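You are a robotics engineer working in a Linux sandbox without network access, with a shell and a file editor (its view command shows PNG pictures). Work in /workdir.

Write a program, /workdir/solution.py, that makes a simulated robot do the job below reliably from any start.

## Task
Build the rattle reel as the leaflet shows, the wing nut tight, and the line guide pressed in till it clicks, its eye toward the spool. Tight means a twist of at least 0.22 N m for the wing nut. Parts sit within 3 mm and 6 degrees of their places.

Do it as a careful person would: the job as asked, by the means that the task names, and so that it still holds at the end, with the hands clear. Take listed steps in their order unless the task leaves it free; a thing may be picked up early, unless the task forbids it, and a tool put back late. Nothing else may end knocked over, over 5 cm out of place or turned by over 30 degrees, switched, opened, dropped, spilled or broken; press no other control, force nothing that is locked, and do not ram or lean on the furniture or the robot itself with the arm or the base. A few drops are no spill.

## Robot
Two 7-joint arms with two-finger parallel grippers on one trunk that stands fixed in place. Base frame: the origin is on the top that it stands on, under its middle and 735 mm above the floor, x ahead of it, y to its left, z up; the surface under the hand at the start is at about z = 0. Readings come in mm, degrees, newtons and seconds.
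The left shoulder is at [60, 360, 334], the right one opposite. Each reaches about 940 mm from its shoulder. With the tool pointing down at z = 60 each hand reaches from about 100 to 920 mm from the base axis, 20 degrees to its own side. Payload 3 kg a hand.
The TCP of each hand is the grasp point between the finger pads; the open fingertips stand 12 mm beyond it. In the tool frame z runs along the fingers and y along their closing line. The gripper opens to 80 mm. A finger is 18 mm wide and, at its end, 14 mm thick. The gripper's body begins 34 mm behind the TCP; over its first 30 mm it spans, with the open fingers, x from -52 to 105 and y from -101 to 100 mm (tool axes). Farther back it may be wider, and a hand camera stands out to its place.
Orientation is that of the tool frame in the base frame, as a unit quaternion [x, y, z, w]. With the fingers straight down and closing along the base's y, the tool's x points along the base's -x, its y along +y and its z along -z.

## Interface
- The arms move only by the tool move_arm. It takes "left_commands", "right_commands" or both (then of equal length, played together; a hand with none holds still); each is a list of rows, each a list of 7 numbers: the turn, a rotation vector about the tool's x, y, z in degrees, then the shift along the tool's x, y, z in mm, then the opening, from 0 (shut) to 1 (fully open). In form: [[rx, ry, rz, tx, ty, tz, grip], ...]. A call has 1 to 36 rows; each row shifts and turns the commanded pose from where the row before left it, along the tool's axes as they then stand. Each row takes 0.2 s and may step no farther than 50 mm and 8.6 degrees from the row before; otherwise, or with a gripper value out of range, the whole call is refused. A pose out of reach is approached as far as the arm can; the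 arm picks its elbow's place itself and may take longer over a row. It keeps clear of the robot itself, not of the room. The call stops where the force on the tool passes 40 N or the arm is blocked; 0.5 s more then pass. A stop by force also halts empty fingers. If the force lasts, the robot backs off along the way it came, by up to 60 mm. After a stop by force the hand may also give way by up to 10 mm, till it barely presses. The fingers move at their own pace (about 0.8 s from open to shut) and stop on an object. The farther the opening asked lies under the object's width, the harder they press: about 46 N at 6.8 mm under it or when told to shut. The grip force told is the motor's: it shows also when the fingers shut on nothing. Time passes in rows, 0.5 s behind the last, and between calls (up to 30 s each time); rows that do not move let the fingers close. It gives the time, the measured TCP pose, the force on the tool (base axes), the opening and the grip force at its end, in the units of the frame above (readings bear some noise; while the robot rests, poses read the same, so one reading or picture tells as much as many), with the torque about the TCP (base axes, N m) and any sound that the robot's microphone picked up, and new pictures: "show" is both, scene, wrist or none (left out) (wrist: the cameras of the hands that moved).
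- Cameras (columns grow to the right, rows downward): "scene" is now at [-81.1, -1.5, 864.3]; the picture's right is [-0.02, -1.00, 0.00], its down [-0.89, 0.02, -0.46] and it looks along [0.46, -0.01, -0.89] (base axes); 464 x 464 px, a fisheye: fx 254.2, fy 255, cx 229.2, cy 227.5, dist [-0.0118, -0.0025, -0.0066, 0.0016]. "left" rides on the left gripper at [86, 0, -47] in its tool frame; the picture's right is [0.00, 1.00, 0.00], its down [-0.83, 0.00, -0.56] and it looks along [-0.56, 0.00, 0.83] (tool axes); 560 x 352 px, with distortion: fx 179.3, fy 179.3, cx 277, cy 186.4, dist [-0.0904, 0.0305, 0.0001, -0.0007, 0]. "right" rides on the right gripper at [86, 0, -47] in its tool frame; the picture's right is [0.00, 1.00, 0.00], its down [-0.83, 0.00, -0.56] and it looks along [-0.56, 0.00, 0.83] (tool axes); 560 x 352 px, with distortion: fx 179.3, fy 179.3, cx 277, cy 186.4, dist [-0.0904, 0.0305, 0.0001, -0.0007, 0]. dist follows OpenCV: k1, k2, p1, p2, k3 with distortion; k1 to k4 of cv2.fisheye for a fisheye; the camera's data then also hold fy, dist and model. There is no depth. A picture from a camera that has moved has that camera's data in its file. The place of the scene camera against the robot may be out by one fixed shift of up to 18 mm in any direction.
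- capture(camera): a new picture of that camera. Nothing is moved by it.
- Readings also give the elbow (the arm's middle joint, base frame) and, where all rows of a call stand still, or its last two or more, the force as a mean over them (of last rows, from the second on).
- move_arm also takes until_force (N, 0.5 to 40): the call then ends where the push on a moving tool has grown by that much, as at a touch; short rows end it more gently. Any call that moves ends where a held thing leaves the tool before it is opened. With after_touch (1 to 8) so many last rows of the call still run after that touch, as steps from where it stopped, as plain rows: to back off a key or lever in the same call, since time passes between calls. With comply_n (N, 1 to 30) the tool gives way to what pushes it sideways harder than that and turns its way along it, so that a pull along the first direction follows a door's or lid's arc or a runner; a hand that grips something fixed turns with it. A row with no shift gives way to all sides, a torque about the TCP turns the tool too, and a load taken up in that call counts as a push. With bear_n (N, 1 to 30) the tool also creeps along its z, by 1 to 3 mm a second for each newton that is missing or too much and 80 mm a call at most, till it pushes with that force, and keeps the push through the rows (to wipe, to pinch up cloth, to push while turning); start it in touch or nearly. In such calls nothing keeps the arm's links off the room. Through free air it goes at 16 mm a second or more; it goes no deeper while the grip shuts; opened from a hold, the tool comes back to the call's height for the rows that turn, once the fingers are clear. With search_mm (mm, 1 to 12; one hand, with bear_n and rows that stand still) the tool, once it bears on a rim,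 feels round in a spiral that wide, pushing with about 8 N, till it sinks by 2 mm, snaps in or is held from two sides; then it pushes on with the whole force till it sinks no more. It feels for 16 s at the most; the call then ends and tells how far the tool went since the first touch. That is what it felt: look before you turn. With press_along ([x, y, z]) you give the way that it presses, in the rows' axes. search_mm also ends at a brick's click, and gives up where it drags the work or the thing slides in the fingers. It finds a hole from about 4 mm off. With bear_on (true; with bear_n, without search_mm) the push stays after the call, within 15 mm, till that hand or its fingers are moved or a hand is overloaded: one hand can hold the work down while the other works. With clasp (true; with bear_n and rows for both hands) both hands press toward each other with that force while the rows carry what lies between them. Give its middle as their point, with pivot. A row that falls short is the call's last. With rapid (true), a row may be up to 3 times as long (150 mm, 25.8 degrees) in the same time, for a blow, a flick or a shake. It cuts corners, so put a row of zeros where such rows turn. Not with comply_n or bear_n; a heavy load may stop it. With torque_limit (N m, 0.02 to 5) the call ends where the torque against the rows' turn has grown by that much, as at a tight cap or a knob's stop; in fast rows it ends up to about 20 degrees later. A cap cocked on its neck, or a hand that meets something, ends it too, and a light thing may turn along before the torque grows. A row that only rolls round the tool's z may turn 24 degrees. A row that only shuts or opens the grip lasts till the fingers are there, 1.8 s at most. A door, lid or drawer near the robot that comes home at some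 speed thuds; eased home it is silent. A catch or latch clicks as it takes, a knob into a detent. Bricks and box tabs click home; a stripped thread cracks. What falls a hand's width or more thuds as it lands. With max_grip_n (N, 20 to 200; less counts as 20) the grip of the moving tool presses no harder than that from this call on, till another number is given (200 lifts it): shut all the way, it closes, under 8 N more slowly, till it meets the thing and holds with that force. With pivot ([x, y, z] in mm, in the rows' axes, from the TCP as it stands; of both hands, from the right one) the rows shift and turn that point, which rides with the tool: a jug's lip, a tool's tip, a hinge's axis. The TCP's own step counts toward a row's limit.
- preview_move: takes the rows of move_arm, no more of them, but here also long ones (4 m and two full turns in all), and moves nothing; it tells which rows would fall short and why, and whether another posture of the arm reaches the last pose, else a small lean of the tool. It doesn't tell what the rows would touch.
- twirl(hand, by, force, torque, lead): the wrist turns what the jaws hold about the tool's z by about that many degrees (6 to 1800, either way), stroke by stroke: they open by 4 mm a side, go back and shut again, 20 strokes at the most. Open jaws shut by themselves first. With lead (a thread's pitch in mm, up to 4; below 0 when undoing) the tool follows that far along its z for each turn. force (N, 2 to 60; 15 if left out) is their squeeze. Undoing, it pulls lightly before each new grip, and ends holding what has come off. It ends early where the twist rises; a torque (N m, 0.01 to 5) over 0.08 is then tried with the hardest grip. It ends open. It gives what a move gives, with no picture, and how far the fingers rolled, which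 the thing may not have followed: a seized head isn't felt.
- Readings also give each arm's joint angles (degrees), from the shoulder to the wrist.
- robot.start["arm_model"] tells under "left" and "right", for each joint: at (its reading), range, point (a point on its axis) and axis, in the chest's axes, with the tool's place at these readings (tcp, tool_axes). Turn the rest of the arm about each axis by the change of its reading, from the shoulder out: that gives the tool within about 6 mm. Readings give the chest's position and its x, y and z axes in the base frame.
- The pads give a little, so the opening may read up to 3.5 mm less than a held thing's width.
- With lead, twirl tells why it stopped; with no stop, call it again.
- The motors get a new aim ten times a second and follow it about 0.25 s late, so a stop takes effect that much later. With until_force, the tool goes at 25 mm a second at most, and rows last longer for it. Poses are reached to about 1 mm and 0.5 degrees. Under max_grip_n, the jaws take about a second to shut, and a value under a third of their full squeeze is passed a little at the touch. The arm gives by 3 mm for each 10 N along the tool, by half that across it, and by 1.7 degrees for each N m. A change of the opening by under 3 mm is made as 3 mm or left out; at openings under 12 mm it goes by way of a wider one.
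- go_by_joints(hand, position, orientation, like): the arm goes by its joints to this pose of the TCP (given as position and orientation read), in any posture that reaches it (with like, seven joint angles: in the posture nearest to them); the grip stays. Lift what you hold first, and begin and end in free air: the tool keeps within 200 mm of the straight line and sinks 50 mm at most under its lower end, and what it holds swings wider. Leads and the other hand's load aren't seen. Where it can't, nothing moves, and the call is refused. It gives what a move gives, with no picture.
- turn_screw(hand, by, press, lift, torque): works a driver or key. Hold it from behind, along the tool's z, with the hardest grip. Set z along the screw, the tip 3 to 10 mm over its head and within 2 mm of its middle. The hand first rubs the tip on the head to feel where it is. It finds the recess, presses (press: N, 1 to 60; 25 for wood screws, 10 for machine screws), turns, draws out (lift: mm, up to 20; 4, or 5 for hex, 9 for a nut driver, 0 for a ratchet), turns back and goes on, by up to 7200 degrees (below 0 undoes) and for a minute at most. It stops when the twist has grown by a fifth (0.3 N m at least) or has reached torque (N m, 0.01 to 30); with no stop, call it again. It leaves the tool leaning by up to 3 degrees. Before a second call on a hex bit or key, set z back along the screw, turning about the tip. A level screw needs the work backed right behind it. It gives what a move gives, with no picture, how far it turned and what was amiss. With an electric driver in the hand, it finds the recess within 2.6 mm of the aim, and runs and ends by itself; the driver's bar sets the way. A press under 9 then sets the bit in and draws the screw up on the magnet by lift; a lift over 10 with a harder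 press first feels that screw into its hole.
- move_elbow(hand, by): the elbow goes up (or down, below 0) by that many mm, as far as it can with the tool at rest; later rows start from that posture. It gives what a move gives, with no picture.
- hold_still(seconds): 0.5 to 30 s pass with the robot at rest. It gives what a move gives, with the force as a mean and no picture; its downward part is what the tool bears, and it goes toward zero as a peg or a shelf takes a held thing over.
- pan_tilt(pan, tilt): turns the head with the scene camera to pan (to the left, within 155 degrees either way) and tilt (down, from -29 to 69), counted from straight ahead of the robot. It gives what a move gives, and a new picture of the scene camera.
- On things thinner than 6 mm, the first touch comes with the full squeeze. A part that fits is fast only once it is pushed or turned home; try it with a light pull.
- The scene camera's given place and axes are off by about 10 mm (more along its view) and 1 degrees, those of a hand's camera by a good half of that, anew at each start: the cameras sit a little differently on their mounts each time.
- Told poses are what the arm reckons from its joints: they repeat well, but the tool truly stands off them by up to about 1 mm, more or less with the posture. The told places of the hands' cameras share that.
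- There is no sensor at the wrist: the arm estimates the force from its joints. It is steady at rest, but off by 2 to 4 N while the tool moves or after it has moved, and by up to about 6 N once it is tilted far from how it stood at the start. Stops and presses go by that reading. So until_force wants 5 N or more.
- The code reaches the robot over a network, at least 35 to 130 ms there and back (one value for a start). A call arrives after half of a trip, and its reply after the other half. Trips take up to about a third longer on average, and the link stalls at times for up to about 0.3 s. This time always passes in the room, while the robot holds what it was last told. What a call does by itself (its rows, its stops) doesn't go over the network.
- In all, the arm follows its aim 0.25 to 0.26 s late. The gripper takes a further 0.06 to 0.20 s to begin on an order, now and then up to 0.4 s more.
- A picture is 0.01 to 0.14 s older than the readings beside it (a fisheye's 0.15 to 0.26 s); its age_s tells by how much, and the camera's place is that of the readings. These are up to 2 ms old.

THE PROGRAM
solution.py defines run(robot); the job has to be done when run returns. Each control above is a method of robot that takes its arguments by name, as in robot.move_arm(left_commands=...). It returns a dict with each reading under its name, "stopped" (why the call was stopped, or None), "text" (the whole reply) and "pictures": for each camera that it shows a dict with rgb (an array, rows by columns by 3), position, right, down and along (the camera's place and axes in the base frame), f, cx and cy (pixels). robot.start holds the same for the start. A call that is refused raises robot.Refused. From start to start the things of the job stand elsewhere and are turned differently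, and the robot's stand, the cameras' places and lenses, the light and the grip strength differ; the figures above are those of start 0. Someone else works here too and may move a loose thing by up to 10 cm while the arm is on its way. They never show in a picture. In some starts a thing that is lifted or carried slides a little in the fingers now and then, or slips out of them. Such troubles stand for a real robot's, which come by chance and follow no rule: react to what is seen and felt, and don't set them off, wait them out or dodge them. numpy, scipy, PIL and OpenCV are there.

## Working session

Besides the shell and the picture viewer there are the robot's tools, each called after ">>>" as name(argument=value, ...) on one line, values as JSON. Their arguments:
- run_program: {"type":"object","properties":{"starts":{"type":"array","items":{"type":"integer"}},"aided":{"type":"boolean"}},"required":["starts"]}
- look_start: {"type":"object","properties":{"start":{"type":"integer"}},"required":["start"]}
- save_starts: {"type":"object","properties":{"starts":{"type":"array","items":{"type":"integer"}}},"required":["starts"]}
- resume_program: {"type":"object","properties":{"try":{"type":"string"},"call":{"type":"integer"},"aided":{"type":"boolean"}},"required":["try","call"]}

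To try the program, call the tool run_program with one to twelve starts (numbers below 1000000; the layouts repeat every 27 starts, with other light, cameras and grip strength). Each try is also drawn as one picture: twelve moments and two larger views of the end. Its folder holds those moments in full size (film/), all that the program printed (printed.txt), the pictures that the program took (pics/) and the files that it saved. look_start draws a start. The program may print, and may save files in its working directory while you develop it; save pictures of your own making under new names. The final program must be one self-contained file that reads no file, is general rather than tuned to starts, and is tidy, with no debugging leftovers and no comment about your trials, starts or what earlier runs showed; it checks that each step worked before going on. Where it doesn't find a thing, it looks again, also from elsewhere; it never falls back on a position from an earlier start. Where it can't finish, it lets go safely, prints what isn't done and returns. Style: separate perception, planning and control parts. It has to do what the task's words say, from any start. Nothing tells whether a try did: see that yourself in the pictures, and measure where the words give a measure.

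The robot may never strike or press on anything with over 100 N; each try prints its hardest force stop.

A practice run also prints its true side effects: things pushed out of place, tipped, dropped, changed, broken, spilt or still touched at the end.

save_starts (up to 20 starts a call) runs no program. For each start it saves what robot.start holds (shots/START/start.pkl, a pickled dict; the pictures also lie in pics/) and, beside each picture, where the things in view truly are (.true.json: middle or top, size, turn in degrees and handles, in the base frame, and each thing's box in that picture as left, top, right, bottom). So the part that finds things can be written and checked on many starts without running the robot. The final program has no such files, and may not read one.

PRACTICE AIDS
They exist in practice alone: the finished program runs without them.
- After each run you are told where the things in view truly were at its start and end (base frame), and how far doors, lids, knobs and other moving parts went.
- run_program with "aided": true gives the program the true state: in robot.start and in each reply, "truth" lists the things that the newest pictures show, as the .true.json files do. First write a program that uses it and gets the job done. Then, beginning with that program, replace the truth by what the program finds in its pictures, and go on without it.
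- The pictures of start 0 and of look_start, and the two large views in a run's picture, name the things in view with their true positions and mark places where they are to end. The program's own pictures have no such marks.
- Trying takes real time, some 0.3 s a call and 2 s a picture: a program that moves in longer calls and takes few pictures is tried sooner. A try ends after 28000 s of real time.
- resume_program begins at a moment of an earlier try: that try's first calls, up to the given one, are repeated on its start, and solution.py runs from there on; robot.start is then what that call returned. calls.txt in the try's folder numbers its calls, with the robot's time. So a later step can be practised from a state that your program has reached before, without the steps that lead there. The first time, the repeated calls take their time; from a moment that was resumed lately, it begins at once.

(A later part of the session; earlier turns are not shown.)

```bash
cd /workdir; cat src/g_job.py
```

```text
# ======================================================================================
# The job
# ======================================================================================

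class Step(NamedTuple):
    """One step of the leaflet. Heights are those of the part over its seat."""

    name: str
    carrier: str
    seats: list             # on the carrier
    rims: tuple             # the heights at which the part has to find its way in
    gap: float = 0.0        # the height at which it is let go
    fall: float = 0.0       # the greatest such height, where the hand has no room lower down
    fall_cost: float = 1.0

    @property
    def headroom(self):
        return self.rims[0] + 10


STEPS = [
    Step("spacer", "bracket", [(*AXLE_AT, 19)], (97,), fall=75, fall_cost=0.01),
    Step("bushing", "bracket", [(*AXLE_AT, 31)], (85,)),
    Step("red half", "bracket", [(*AXLE_AT, 31)], (85, 69), fall=16, fall_cost=0.03),
    Step("bell", "red half", [(*at, DISC_TOP) for at in BELL_PINS], (29, 11), gap=3, fall=8, fall_cost=0.1),
    Step("rung", "red half", [(*at, 4) for at in RUNG_HOLES], (8,), gap=3),
    Step("cream half", "red half", [(0, 0, 44)], (41, 25, 12)),
    Step("washer", "bracket", [(*AXLE_AT, 100)], (16,), fall=6, fall_cost=0.05),
    Step("wing nut", "bracket", [(*AXLE_AT, NUT_SEAT + THREAD)], (5.5,), gap=1.5),
    Step("guide", "bracket", [(*GUIDE_HOLE_AT, 10)], (9,), gap=3),
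]
SCATTERED = {"red half": 1, "cream half": 1, "bell": 3, "spacer": 1, "wing nut": 1}
SPARE_TRIES, SWEEPS = 10, 3
PRESSES = (22, 30, 36, 40)
# For each try at a seat: by how much a held part has to match better elsewhere to count as slid.
MARGINS = (0.25, 1.0, 0.1)

# Places of the hands over the board for a look at everything: x, y, z, heading, lean.
LOOKOUTS = {
    "right": [(200, -70, 190, -20, -25), (230, -10, 170, 90, -10), (200, -50, 190, 190, -20)],
    "left": [(-90, -20, 190, 180, -25), (-40, -50, 170, -90, -10), (20, -10, 190, 0, -25), (-60, -20, 190, 80, -15)],
}
SEARCH_SPOTS = [(x, y, 0) for y in (-60, -230, 90) for x in (0, -170, 170, -340, 340)]


class Scout:
    """Moves the cameras about to find things."""

    def __init__(self, rig):
        self.rig, self.scene, self.arms = rig, rig.scene, rig.arms
        self.last_seen, self.sweeps = {}, Counter()

    def look_out(self, hand):
        arm, views = self.arms[hand], []
        for x, y, z, heading, lean in LOOKOUTS[hand]:
            if self.rig.travel(arm, self.scene.board.pose @ Pose([x, y, z], tool_down(heading, lean)), floor=150):
                views.append(arm.look())
        return views

    def survey(self):
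        """Fixes the places of the board and of the cameras, and finds the parts."""
        scene = self.scene
        for arm in self.arms.values():
            arm.move([arm.aim.shifted(max(350 - arm.aim.p[2], 0) * EZ)])
        views = {hand: self.look_out(hand) or self.look_out(hand) for hand in LOOKOUTS}
        for hand in HANDS:
            board, bracket = scene.board.at(scene.board.pose), scene.bracket.at(scene.bracket.pose)
            if not views[hand] or calibrate(views[hand], board, bracket) < FOUND:
                raise Stuck(f"the {hand} hand's camera doesn't show the board")
            if hand == HANDS[0]:
                scene.board.pose, scene.bracket.pose = (b.pose.shifted(-board.pose.p[2] * EZ) for b in (board, bracket))
            self.arms[hand].correct(scene.bracket.pose.p - bracket.pose.p)
            for view in views[hand]:
                view.drift = view.drift + self.arms[hand].offset
            learn_board_colour(views[hand], scene)
        views = views["left"] + views["right"]
        scene.leaflet.pose = scene.board.pose @ LEAFLET_BEHIND_BOARD
        locate_leaflet(views, scene)
        scene.loose = [Body(SHAPES[name], scene.board.pose @ Pose(at), name) for name in HOLDERS for at in HOLDERS[name]]
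        for name, count in SCATTERED.items():
            scene.search(views, name, count)

    def looks_at(self, place, count, wanted=lambda pose: True, **kinds):
        """Views of the place from different sides, as they are taken."""
        headings = []
        for arm, pose in viewpoints(place, list(self.arms.values()), Relief(self.scene.solids()), **kinds):
            heading = twist_of(pose.R)
            if len(headings) < count and all(abs(wrap(heading - other)) > 70 for other in headings) and wanted(pose):
                if self.rig.travel(arm, pose):
                    headings.append(heading)
                    yield self.rig.look(arm, place)

    def looks_round(self, part):
        """Views from up to three sides where nothing stands before the part."""
        def unhidden(pose):
            points = part.pose(part.shape.corners)
            hidden = sum(body.hides(pose(CAMERA_IN_TOOL.p), points) for body in self.scene.solids(part))
            return np.mean(hidden == 0) > 0.45

        return self.looks_at(part.middle, 3, unhidden)

    def turns_up(self, views, name, **where):
        """Searches the views for a part, and looks closely at what isn't plain; tells whether it is found."""
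        for agreement, part in self.scene.candidates(views, name, 2, **where):
            if agreement > SURE and name not in RODS:
                self.scene.loose.append(part)
                return True
            if self.scene.search(list(self.looks_round(part)), name, near=part.middle, reach=32, least=0.4):
                return True
            self.scene.empty_spots.append(part.middle)
        return False

    def find_near(self, name, spot, count):
        views = list(self.looks_at(np.array([*spot[:2], 60.0]), count))
        return self.turns_up(views, name, near=spot, reach=180, least=0.4)

    def find(self, name):
        """Looks for a part round where it was last seen, then from the lookouts, then spot by spot."""
        if name in self.last_seen and self.find_near(name, self.last_seen[name], 3):
            return True
        self.sweeps[name] += 1
        return self.sweeps[name] <= SWEEPS and (
            self.turns_up([view for hand in LOOKOUTS for view in self.look_out(hand)], name)
            or any(self.find_near(name, spot, 3) for spot in self.scene.board.pose(SEARCH_SPOTS)))

    def find_missing(self):
        """Looks for each part that is neither fitted nor known to lie somewhere."""
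        for step in STEPS:
            for _ in range(len(step.seats) - sum(body.name == step.name for body in self.scene.loose + self.scene.built)):
                self.find(step.name)

    def verify(self, arm, part, felt):
        """Checks, from other sides if need be, that the part sits in its place; felt says that it was felt to."""
        scene, views = self.scene, []
        for view in itertools.chain([self.rig.look(arm, part.middle)], self.looks_round(part)):
            views.append(view)
            if scene.shows(view, part):
                return
        hanging = scene.hanging(views, part)
        if hanging:
            scene.loose.append(hanging)
        if hanging or scene.search(views, part.name, near=part.middle, reach=200, least=SURE) or not felt:
            scene.built.remove(part)
            self.last_seen[part.name] = part.middle
            raise Mishap(f"the {part.name} didn't stay in its place")
        print(f"The {part.name} was felt to go in, but can't be seen there.")

    def inspect_rungs(self):
        """Looks down on the spool; a rung that doesn't stand upright in its hole counts as loose again."""
        scene = self.scene
        views = list(self.looks_at(scene.axle + 70 * EZ, 2, heights=(68,), leans=(-35,), ahead=30))
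        scene.refit_spool(views)
        for rung in [body for body in scene.built if body.name == "rung"]:
            share, seen = scene.stance_of(views, rung)
            if views and (share < 0.5 or seen.pose.tilt > 5):
                scene.built.remove(rung)
                scene.loose += [seen] * (share >= 0.5)
                self.last_seen["rung"] = rung.middle
                raise Mishap("a rung doesn't stand upright")


class Builder:
    """Takes the leaflet's steps one by one."""

    def __init__(self, robot, board_pose):
        self.scene = Scene(board_pose)
        self.rig = Rig(robot, self.scene)
        self.scout = Scout(self.rig)
        self.arms = list(self.rig.arms.values())
        self.tight, self.clicked, self.shortcut = False, False, True

    def free_seats(self, step):
        seats = [self.scene.fitted(step.carrier).pose @ Pose(at) for at in step.seats]
        taken = [body.pose.p for body in self.scene.built if body.name == step.name]
        return [seat for seat in seats if all(np.linalg.norm(seat.p - p) > 12 for p in taken)]

    def goal_of(self, step):
        seats = self.free_seats(step)
        if step.name == "bell":
            seats.sort(key=lambda seat: np.linalg.norm(seat.p - self.rig.arms["right"].chain.shoulder))
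        yaws = range(0, 360, 15 if step.name == "wing nut" else PERIODS.get(step.name, 15))
        costs = [0.0, 4.0] if step.name == "guide" else [0.0] * len(yaws)
        return Goal([seats[0] @ Pose(R=turn(EZ, yaw)) for yaw in yaws], costs, step.fall, step.fall_cost)

    def choose(self, step, goal):
        parts = [part for part in self.scene.loose if part.name == step.name]
        parts = [part for part in parts if part.lowest > goal.seats[0].p[2] - 10] or parts[:3]
        for detours in (0, 2):
            plans = [plan(part, goal, self.scene, self.arms, detours, self.shortcut) for part in parts]
            choices = min(filter(None, plans), key=lambda choices: choices.best().cost, default=None)
            if choices and (detours or choices.best().cost < EASY_ENOUGH):
                return choices
        self.shortcut = True
        if parts:
            self.scout.last_seen[step.name] = parts[0].middle
            self.scene.loose.remove(parts[0])
        raise Mishap(f"no {step.name} is seen where a hand can take it")

    def fetch(self, choices, headroom):
        """Takes the part in a hand by the best transfer that the arm can follow; gives that, or None."""
        scene, rig, part = self.scene, self.rig, choices.part
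        for _ in range(24):
            transfer = choices.best()
            if transfer is None:
                break
            arm, grip = rig.arms[transfer.hand], transfer.grip
            pick, place = part.pose @ grip.pose, transfer.seat @ grip.pose
            arm.opening = grip.width + ROOM_TO_TAKE
            if not rig.travel(arm, pick.shifted((max(part.highest + 32, 82) - pick.p[2]) * EZ), [pick]):
                choices.reject(transfer, placing=False)
            elif not rig.can_carry(arm, pick, place.shifted(headroom * EZ), place.shifted(transfer.fall * EZ)):
                choices.reject(transfer, placing=True)
            else:
                self.scout.last_seen[part.name] = part.middle
                if not scene.confirm(rig.look(arm, part.middle), part):
                    raise Mishap(f"the {part.name} isn't where it was")
                if np.linalg.norm((part.pose @ grip.pose).p - pick.p) > 3.5:
                    raise Mishap(f"the {part.name} lies a little off")
                taken = arm.take(part, grip)
                scene.loose.remove(part)
                if not taken:
                    raise Mishap(f"the fingers missed the {part.name}")
                return transfer
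        for arm in self.arms:
            rig.park(arm)
        return None

    def check_hold(self, arm):
        if not arm.holds():
            name, arm.held = arm.held.name, None
            self.scout.last_seen[name] = arm.pose.p
            arm.set_opening(arm.grip.width + ROOM_TO_LEAVE)
            raise Slip(f"the {name} slipped out of the fingers")

    def carry(self, arm, seat, headroom):
        self.check_hold(arm)
        place = seat @ arm.held.pose.inverse()
        arrived = self.rig.travel(arm, place.shifted(headroom * EZ))
        self.check_hold(arm)
        if not arrived:
            raise Mishap(f"the arm didn't get there with the {arm.held.name}")

    def put_aside(self, arm, transfer):
        part = arm.held
        self.carry(arm, transfer.seat, transfer.fall + 25)
        arm.lower(transfer.seat @ part.pose.inverse(), end=transfer.fall - 0.5)
        arm.let_go()
        arm.rise(62, 20.0)
        part = part.at(landed(part, transfer.seat))
        self.scout.last_seen[part.name] = part.middle
        self.scene.loose.append(part)
        self.scene.confirm(self.rig.look(arm, part.middle), part)

    def free_hand(self, arm):
        """Puts down what the hand still holds after a mishap."""
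        part, = arm.load()
        goal = goal_aside(part, self.scene, self.arms)
        grip = arm.grip._replace(pose=arm.held.pose.inverse())
        choices = Choices(part, goal, self.scene, [arm], [grip], held=True) if goal.seats else None
        while arm.held:
            transfer = choices and choices.best()
            if not transfer:
                raise Stuck(f"there is no place to put the {part.name} down")
            try:
                self.put_aside(arm, transfer)
            except Mishap:
                choices.reject(transfer, placing=True)

    def study_hold(self, arm, view, margin):
        """Finds how the part sits in the fingers; the hand rises for that if something hides the part."""
        held, = arm.load()
        hidden = len(visible_edges(view, held, self.scene.solids())[0]) < 0.7 * len(visible_edges(view, held)[0])
        if hidden:
            arm.rise(55, 20.0)
            view = arm.look()
            held, = arm.load()
        self.check_hold(arm)
        self.held_share = refit_held(view, held, arm.grip, self.scene.solids(), margin)
        arm.held.pose = arm.pose.inverse() @ held.pose
        if hidden:
            arm.move([arm.aim.shifted(-55 * EZ)], step=15.0)

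    def align(self, arm, step, seat, margin):
        """Brings the held part over its seat and looks at it; gives the height at which it is to be let go."""
        scene, carrier = self.scene, self.scene.fitted(step.carrier)
        self.carry(arm, carrier.pose @ seat, step.headroom)
        view = self.rig.look(arm, carrier.pose(seat.p) + step.rims[0] * EZ)
        if step.carrier == "red half":
            scene.refit_spool([view], arm.load())
        self.study_hold(arm, view, margin)
        place, width = carrier.pose @ seat @ arm.held.pose.inverse(), round(arm.width)
        cost, fall = room_cost(Relief(scene.solids()), place, finger_points(width + ROOM_TO_LEAVE, width),
                               max(step.fall, step.gap) + 2.5, step.fall_cost)
        if np.isinf(cost) or not arm.can_follow([place.shifted(fall * EZ)]):
            raise Mishap(f"the {step.name} has slid too far in the fingers")
        return max(fall, step.gap)

    def work_down(self, arm, step, seat):
        """Lets the cream half right itself where it has stopped, and turns it afresh while it hangs on the rungs."""
        for spin in (0, 0, 3, -3, 0, 6, -6, 0):
            half, = arm.load()
            start = half.pose.p
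            arm.let_go()
            self.scene.follow_down(self.rig.look(arm, half.middle), half, seat)
            if half.pose.p[2] < seat.p[2] + 4:
                return
            arm.move([arm.aim.shifted(half.pose.p - start)], step=4.0)
            if not arm.pinch(half, arm.grip):
                break
            arm.rise(4)
            self.study_hold(arm, self.rig.look(arm, half.middle), MARGINS[0])
            place = seat @ Pose(R=turn(EZ, spin)) @ arm.held.pose.inverse()
            arm.move([Pose([*place.p[:2], arm.aim.p[2]], place.R)], swing=4.0)
            arm.lower(place, step.rims)
        arm.let_go()
        raise Stuck("the cream half won't go onto the rungs")

    def bring_in(self, arm, step, seat):
        """Takes the held part into this seat on its carrier."""
        carrier, hold = self.scene.fitted(step.carrier), arm.held.pose
        for margin in MARGINS:
            arm.held.pose = hold
            end = self.align(arm, step, seat, margin)
            inside = arm.insert(carrier.pose @ seat, step.rims, end, snug="half" in step.name)
            self.check_hold(arm)
            if inside:
                break
            arm.rise(step.headroom - arm.height_over(carrier.pose @ seat))
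        else:
            raise Mishap(f"the {step.name} won't go in")
        if step.name == "guide":
            self.clicked = arm.press(carrier.pose @ seat @ arm.held.pose.inverse(), PRESSES)
        elif step.name == "cream half" and arm.height_over(carrier.pose @ seat) > 2.5:
            self.work_down(arm, step, carrier.pose @ seat)

    def fit_part(self, arm, step, transfer):
        """Fits the held part and checks that it sits there; one that slips out over its seat may have dropped into it."""
        carrier, place = self.scene.fitted(step.carrier), transfer.seat @ transfer.grip.pose
        seat, felt = carrier.pose.inverse() @ transfer.seat, True
        try:
            self.bring_in(arm, step, seat)
        except Slip:
            felt = False
            if np.linalg.norm((arm.pose.p - place.p)[:2]) > 25:
                raise
        arm.let_go()
        self.scene.built.append(Body(SHAPES[step.name], carrier.pose @ seat, step.name))
        arm.rise(max(place.p[2] + step.headroom, 150, arm.aim.p[2]) - arm.aim.p[2], 20.0)
        self.scout.verify(arm, self.scene.built[-1], felt)

    def place_part(self, step):
        """One move of the step's part: to its seat if it can go there, else aside."""
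        if step.name == "cream half":
            self.scout.inspect_rungs()
        goal = self.goal_of(step)
        choices = self.choose(step, goal)
        transfer = self.fetch(choices, step.headroom if choices.goal is goal else 40)
        self.shortcut = transfer is not None
        if transfer and choices.goal is goal:
            self.fit_part(self.rig.arms[transfer.hand], step, transfer)
        elif transfer:
            self.put_aside(self.rig.arms[transfer.hand], transfer)

    def tighten(self):
        """Screws the wing nut down from where it sits on its thread."""
        nut, home = self.scene.fitted("wing nut"), self.scene.axle[2] + NUT_SEAT
        for arm, grasp in screwing_poses(nut, self.arms):
            arm.opening = 40.0
            if self.rig.travel(arm, grasp.shifted(45 * EZ), [grasp]):
                self.rig.look(arm, nut.middle)
                tight, turned = arm.screw_down(grasp, nut.pose.p[2] - home)
                arm.rise(45)
                self.scene.refit_nut(self.rig.look(arm, nut.middle), max(nut.pose.p[2] - turned * PITCH / 360, home))
                self.scout.verify(arm, nut, tight)
                self.tight = tight and nut.pose.p[2] < home + 3.5
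                break
        if not self.tight:
            raise Mishap("the wing nut isn't tight on the washer")

    def push_guide(self):
        """Presses on the guide's eye with the shut fingers."""
        guide = self.scene.fitted("guide")
        top = np.array([*guide.pose.p[:2], guide.highest])
        for arm, pose in viewpoints(top, self.arms, Relief(self.scene.solids(guide)), (FINGERTIP + 8,), (0,)):
            arm.opening = 0.0
            if self.rig.travel(arm, pose.shifted(20 * EZ), [pose]):
                arm.clicked = False
                arm.move([pose], step=5.0)
                self.clicked = arm.press(pose.shifted(-8 * EZ), PRESSES)
                arm.rise(60, 20.0)
                return

    def move_away(self, part):
        choices = choices_aside(part, self.scene, self.arms)
        transfer = choices and self.fetch(choices, 40)
        if transfer:
            self.put_aside(self.rig.arms[transfer.hand], transfer)

    def attempt(self, action, *arguments):
        """Runs the action once all parts are accounted for; after a mishap, it frees the hands."""
        self.scout.find_missing()
        try:
            action(*arguments)
        except Mishap as mishap:
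            print(f"Trying again: {mishap}.")
            for arm in self.arms:
                if arm.held:
                    self.free_hand(arm)

    def make_room(self):
        """Moves the later parts that lie awkwardly to better places, while the spool isn't yet in the way."""
        for name in ("wing nut", "bell", "cream half"):
            for attempt in range(SCATTERED[name] + 2):
                awkward = [part for part in self.scene.loose
                           if part.name == name and hard_to_take(part, self.scene, self.arms)]
                if not awkward:
                    break
                self.attempt(self.move_away, awkward[attempt % len(awkward)])

    def steps_left(self):
        return [step for step in STEPS if sum(body.name == step.name for body in self.scene.built) < len(step.seats)]

    def build(self):
        self.scout.survey()
        self.assemble()

    def assemble(self):
        tries = Counter()
        while steps := self.steps_left():
            step = steps[0]
            tries[step.name] += 1
            if tries[step.name] > SPARE_TRIES + 2 * len(step.seats):
                raise Stuck(f"the work doesn't get on to the {step.name}")
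            if step.name == "red half" and tries[step.name] == 1:
                self.make_room()
            if step.name == "guide" and not self.tight:
                self.attempt(self.tighten)
            else:
                self.attempt(self.place_part, step)
        if not self.clicked:
            self.push_guide()

    def withdraw(self):
        """Sets down what is still in a hand, right below it, and takes the hands out of the way."""
        for arm in self.arms:
            if arm.held:
                arm.lower(arm.aim.shifted(-arm.load()[0].lowest * EZ))
                arm.let_go()
                arm.rise(40)
        for arm in self.arms:
            if not arm.parked:
                self.rig.park(arm)

    def undone(self):
        return ([f"the {step.name} isn't fitted" for step in self.steps_left()] +
                ["the wing nut isn't tight"] * (not self.tight) + ["the guide hasn't clicked"] * (not self.clicked))


def locate_board(robot):
    """The board's pose from the head's camera, which looks about if need be."""
    picture = robot.start["pictures"]["scene"]
    for pan, tilt in ((-30, 60), (30, 60), (0, 45), (-70, 55), (70, 55), (0, 65)):
        if pose := find_board(View(picture, Mount())):
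            return pose
        picture = robot.pan_tilt(pan=pan, tilt=tilt)["pictures"]["scene"]
    return None


def run(robot):
    board_pose = locate_board(robot)
    if board_pose is None:
        print("Not done: the parts board is nowhere to be seen, and nothing is built.")
        return
    builder = Builder(robot, board_pose)
    for work in (builder.build, builder.withdraw):
        try:
            work()
        except (Stuck, robot.Refused) as trouble:
            print(f"Stopping: {trouble}.")
    undone = builder.undone()
    print(f"Not done: {'; '.join(undone)}." if undone else "The reel is built.")
```

```bash
cd /workdir; cat src/f_control.py
```

```text
# ======================================================================================
# Control
# ======================================================================================

class Stuck(Exception):
    """A step that the robot can't do."""


class Mishap(Exception):
    """Something that went wrong, which a new try may put right."""


class Slip(Mishap):
    """A part has left the fingers."""


class Arm:
    """One arm: its readings, the pose that it was last told, and its camera."""

    TIGHT = 0.55  # N m as read; the reading may be 0.2 over the true twist

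    def __init__(self, robot, hand):
        self.robot, self.hand = robot, hand
        self.mount, self.chain = Mount(), Chain(robot.start, hand)
        self.held, self.grip, self.parked, self.clicked = None, None, False, False
        self.offset = np.zeros(3)
        self.read(robot.start)
        self.aim = self.pose
        self.opening = FULL_OPENING if self.width > 75 else self.width

    def read(self, reply):
        def reading(name):
            return np.array(reply[f"{self.hand}_{name}"], float)

        self.reply = reply
        self.pose = Pose(reading("position") + self.offset, Rotation.from_quat(reading("orientation")).as_matrix())
        self.width = float(reading("width"))
        self.force, self.torque = reading("wrist_force"), reading("wrist_torque")
        self.joints = reading("joint angles")
        self.clicked |= any(sound in str(reply.get("heard")) for sound in ("click", "snap"))

    def rows_through(self, poses, step=48.0, swing=8.4):
        """Rows that lead from the aim through the poses, each with the aim that it leaves."""
        rows, start = [], self.aim
        for goal in poses:
            spin = Rotation.from_matrix(start.R.T @ goal.R).as_rotvec(degrees=True)
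            count = int(max(np.linalg.norm(goal.p - start.p) / step, np.linalg.norm(spin) / swing)) + 1
            shift, R = (goal.p - start.p) / count, Rotation.from_rotvec(spin / count, degrees=True).as_matrix()
            for _ in range(count):
                row = [*(spin / count), *(shift @ start.R), self.opening / FULL_OPENING]
                start = Pose(start.p + shift, start.R @ R)
                rows.append(([float(x) for x in row], start))
        return rows

    def send(self, rows, **options):
        self.read(self.robot.move_arm(**{f"{self.hand}_commands": rows}, **options))
        return not self.reply["stopped"] and "out of reach" not in self.reply["text"]

    def move(self, poses, step=48.0, swing=8.4, **options):
        """Goes through the poses; tells whether the arm got to the end."""
        rows = self.rows_through(poses, step, swing)
        for first in range(0, len(rows), 36):
            chunk = rows[first:first + 36]
            before, self.aim = self.aim, chunk[-1][1]
            if not self.send([row for row, _ in chunk], **options):
                self.resume_from_stop(before)
                return False
            self.follow_reading()
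        return True

    def resume_from_stop(self, before):
        if "row's line" in (self.reply["stopped"] or "") and np.allclose(before.R, self.aim.R, atol=1e-3):
            way = unit(self.aim.p - before.p)
            self.aim = self.aim.shifted(way * (way @ (self.pose.p - self.aim.p)))
            if np.linalg.norm(self.aim.p - self.pose.p) < 2.0:
                return
        self.aim = self.pose

    def follow_reading(self):
        """Draws the reckoned aim toward the reading: in free air the arm keeps that close to it."""
        spin = Rotation.from_matrix(self.pose.R @ self.aim.R.T).as_rotvec()
        gap = self.pose.p - self.aim.p
        if np.linalg.norm(self.force) < 6.0:
            self.aim = Pose(self.pose.p - np.clip(0.7 * gap, -0.45, 0.45),
                            Rotation.from_rotvec(0.25 * spin).as_matrix() @ self.aim.R)

    def can_follow(self, poses):
        stride = len(poses) // 16 + 1
        poses = poses[:2] + poses[2:-3:stride] + poses[2:][-3:]
        rows = [row for row, _ in self.rows_through(poses, step=600.0, swing=90.0)]
        try:
            return "fall short" not in self.robot.preview_move(**{f"{self.hand}_commands": rows})["text"]
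        except self.robot.Refused:
            return False

    def unwind(self, goal):
        """Gets out of a cramped posture: high up by any way, and from there to the goal joint by joint."""
        up = self.aim.shifted(max(190 - self.aim.p[2], 0) * EZ)
        out = unit((up.p - self.chain.shoulder) * [1, 1, 0])
        for z, reach in itertools.product((340, 280, 240), (0, 50, 100)):
            way = [up, Pose([*(up.p + reach * out)[:2], max(z, up.p[2])], up.R)]
            if self.can_follow(way) and self.move(way):
                self.read(self.robot.go_by_joints(
                    hand=self.hand, position=goal.p.tolist(), like=self.chain.postures([goal])[0][0].tolist(),
                    orientation=Rotation.from_matrix(goal.R).as_quat().tolist()))
                self.aim = self.pose
                return not self.reply["stopped"]
        return False

    def still_row(self):
        return [0.0] * 6 + [self.opening / FULL_OPENING]

    def set_opening(self, opening, **options):
        self.opening = float(np.clip(opening, 0, FULL_OPENING))
        self.send([self.still_row()] * 2, **options)

    def rise(self, by, step=5.0):
        """Goes straight up, slowly at first."""
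        slow = [self.aim.shifted(k * EZ) for k in (4, 8, 12) if k < by]
        return self.move([*slow, self.aim.shifted(by * EZ)], step=step)

    def lower(self, goal, rims=(), end=0.0, up=EZ):
        """Feels its way down to end mm over the goal, slowest near the rims; gives how far it fell short."""
        heights = [max(self.aim.p[2] - goal.p[2], end + 0.1)]
        while heights[-1] > end:
            near = min(abs(heights[-1] - 1 - rim) for rim in (*rims, 0)) < 4
            heights.append(max(heights[-1] - (1.5 if near else 4.5), end))
        self.move([goal.shifted(height * up / up[2]) for height in heights[1:]], until_force=8)
        return self.pose.p[2] - goal.p[2] - end

    def take(self, part, grip):
        """Comes down on the part from right above it, pinches it and lifts it; tells whether it has it."""
        pick, self.clicked = part.pose @ grip.pose, False
        up = part.pose.axis if part.pose.tilt < 25 else EZ
        self.move([pick.shifted((part.highest + 18 - pick.p[2]) * up / up[2])])
        if self.lower(pick, up=up) < 2.5 and self.pinch(part, grip):
            self.move([self.aim.shifted(10 * up), self.aim.shifted(10 * up + 16 * EZ)], step=5.0)
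            return True
        self.rise(part.highest + 30 - self.aim.p[2], 10.0)
        return False

    def pinch(self, part, grip):
        """Shuts the fingers on the part, and opens them again unless they find its width; tells which."""
        pose = self.pose.inverse() @ part.pose
        self.set_opening(0)
        if -4.5 < self.width - grip.width < 3.5 and self.width > 1.0:
            self.held = part.at(pose.shifted(-pose(grip.pinch)[1] * EY))
            self.grip = grip._replace(width=self.width)
            return True
        self.set_opening(max(grip.width, self.width) + ROOM_TO_TAKE)
        return False

    def holds(self):
        return self.width > max(self.grip.width - 5.0, 1.0)

    def let_go(self):
        self.set_opening(self.grip.width + 1 + ROOM_TO_LEAVE)
        self.held = None

    def height_over(self, seat):
        """How far the held part is over its seat."""
        return self.pose(self.held.pose.p)[2] - seat.p[2]

    def insert(self, seat, rims, end, snug):
        """Lowers the held part over its rims, pecking about where it meets one; tells whether it is in.

        The pecks go farthest along the pads, where the part may have slid unseen. A snug part may bind
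        as soon as it enters its second rim, and would then pull out what it sits on.
        """
        place, deep = seat @ self.held.pose.inverse(), rims[1] - 0.8 if snug else rims[-1] - 4.0
        frame = turn(EZ, twist_of(place.R))
        shifts = [r * toward(a + first) for r, first in ((0.9, 0), (1.7, 30)) for a in (0, 180, 60, 240, 120, 300)]
        shifts += [side * r * EX for r in (2.6, 3.8, 5.0) for side in (1, -1)]
        self.move([place.shifted((rims[0] + 4) * EZ)], step=4.0)
        self.lower(place, rims, end)
        for shift in [*shifts, None]:
            height = self.height_over(seat)
            caught = height < rims[0] - 4.0 and (shift is None or np.linalg.norm(shift) > 2)
            if not self.holds() or not self.reply["stopped"] or height < max(end + 1.0, deep) or caught:
                return self.holds()
            if shift is not None:
                peck = place.shifted(frame @ shift)
                self.move([Pose([*p[:2], self.pose.p[2] + 3], place.R) for p in (self.aim.p, peck.p)])
                self.lower(peck, rims, end)
        return False

    def press(self, place, forces):
        """Presses down past the place, each time harder, till something clicks; tells whether it did."""
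        for force in forces:
            if not self.clicked:
                self.move([place.shifted(-22 * EZ)], step=1.5, until_force=force)
        return self.clicked

    def roll(self, by, rest=0, **options):
        """Turns the tool clockwise about its own axis, and rests for some rows; gives how far it got."""
        before, count = twist_of(self.pose.R), int(np.ceil(by / 12))
        self.send([[0, 0, by / count, 0, 0, 0, self.opening / FULL_OPENING]] * count + [self.still_row()] * rest, **options)
        self.aim = self.pose
        return by / 2 + wrap(before - twist_of(self.pose.R) - by / 2)

    def stroke(self, **options):
        """Turns the pinched nut as far as the wrist has room, in small steps once it resists; gives (tight, how far)."""
        room = max(self.chain.roll_sense * (self.joints[6] - self.chain.limits[:, 6].mean()) + 75, 5.0)
        turned = self.roll(room, torque_limit=0.25, **options)
        for _ in range(40):
            if (self.torque[2] > 0.2 or self.reply["stopped"]) and turned < room + 50:
                turned += self.roll(3, rest=3)
                if self.torque[2] > self.TIGHT:
                    return True, turned
            elif turned < room - 3:
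                turned += self.roll(room - turned, torque_limit=0.25)
        return False, turned

    def screw_down(self, grasp, depth):
        """Turns a wing nut down by up to that depth, from this pose of the tool on it; gives (tight, how far)."""
        tight, total, start = False, 0.0, grasp.shifted(EZ)
        if self.lower(start) > 2.5:
            return tight, total
        for stroke in range(20):
            self.move([start])
            self.set_opening(0)
            pinched = self.width > 12
            if pinched:
                tight, turned = self.stroke(**({"bear_n": 5} if stroke in (0, 1, 14) else {}))
                total += turned
            self.set_opening(50)
            self.aim = self.pose
            if tight or not pinched:
                break
            over = Pose(grasp.p + (1 - min(total * PITCH / 360, depth)) * EZ, tool_down(twist_of(self.pose.R)))
            start = over @ Pose(R=turn(EZ, -180))
            self.move([over, over @ Pose(R=turn(EZ, -90)), start])
        return tight, total

    def look(self):
        self.send([self.still_row()], show="wrist")
        view = View(self.reply["pictures"][self.hand], self.mount, self.pose.shifted(-self.offset), self.width)
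        view.drift = self.offset.copy()
        return view

    def correct(self, offset):
        """Takes note of how far the tool truly stands off its told place."""
        self.pose, self.aim = self.pose.shifted(offset - self.offset), self.aim.shifted(offset - self.offset)
        self.offset = offset.copy()

    def load(self):
        return [] if self.held is None else [self.held.at(self.pose @ self.held.pose)]

    def cloud(self):
        """Points on the hand and on what it holds, in the tool's frame."""
        held = [] if self.held is None else [self.held.pose(self.held.shape.skin(4.0))]
        opening = round(max(self.width, self.opening))
        return np.vstack([palm_points(), finger_points(opening, opening), *held])


class Rig:
    """Both arms, moved round the things of the scene; one is parked while the other works."""

    PARKS = {"left": (-15.0, 380.0, 430.0), "right": (-85.0, 520.0, 380.0)}
    CRUISE = 85.0

    def __init__(self, robot, scene):
        self.scene = scene
        self.arms = {hand: Arm(robot, hand) for hand in HANDS}

    def travel(self, arm, goal, then=(), floor=CRUISE):
        """Takes the hand to the goal by a clear way, if it can then go on; tells whether it got there."""
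        for other in self.arms.values():
            if other is not arm and not other.parked:
                self.park(other)
        return self.drive(arm, goal, then, floor)

    def ways(self, arm, start, joints, goal, cloud, floor=CRUISE):
        hubs = [self.scene.board.pose([x, 0, 0]) for x in (0, 200)] + [arm.chain.shoulder + 430 * EX]
        return routes(arm.chain, joints, start, goal, cloud, Relief(self.scene.solids()), floor, hubs)

    def drive(self, arm, goal, then, floor):
        for way in self.ways(arm, arm.aim, arm.joints, goal, arm.cloud(), floor):
            if arm.can_follow(way + list(then)):
                arm.parked = False
                return arm.move(way)
        return False

    def can_carry(self, arm, pick, above, place):
        """Whether the arm, which stands over the pick, can go on from there to the place."""
        ways = self.ways(arm, pick, arm.joints, above, arm.cloud(), self.CRUISE + 50)
        return any(arm.can_follow([pick, *way, place]) for way in ways)

    def look(self, arm, focus):
        """A picture from the hand, whose place is put right by the board and the bracket in it."""
        view = arm.look()
        self.scene.register(view, focus, arm.load())
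        arm.correct(view.drift)
        return view

    def park(self, arm):
        bearing, radius, z = self.PARKS[arm.hand]
        place = arm.chain.shoulder + radius * toward(bearing)
        rest = Pose([*place[:2], z], tool_down(bearing))
        arm.parked = self.drive(arm, rest, (), 150.0) or arm.unwind(rest)
        if not arm.parked:
            raise Stuck(f"the {arm.hand} arm can't get out of the way")
```

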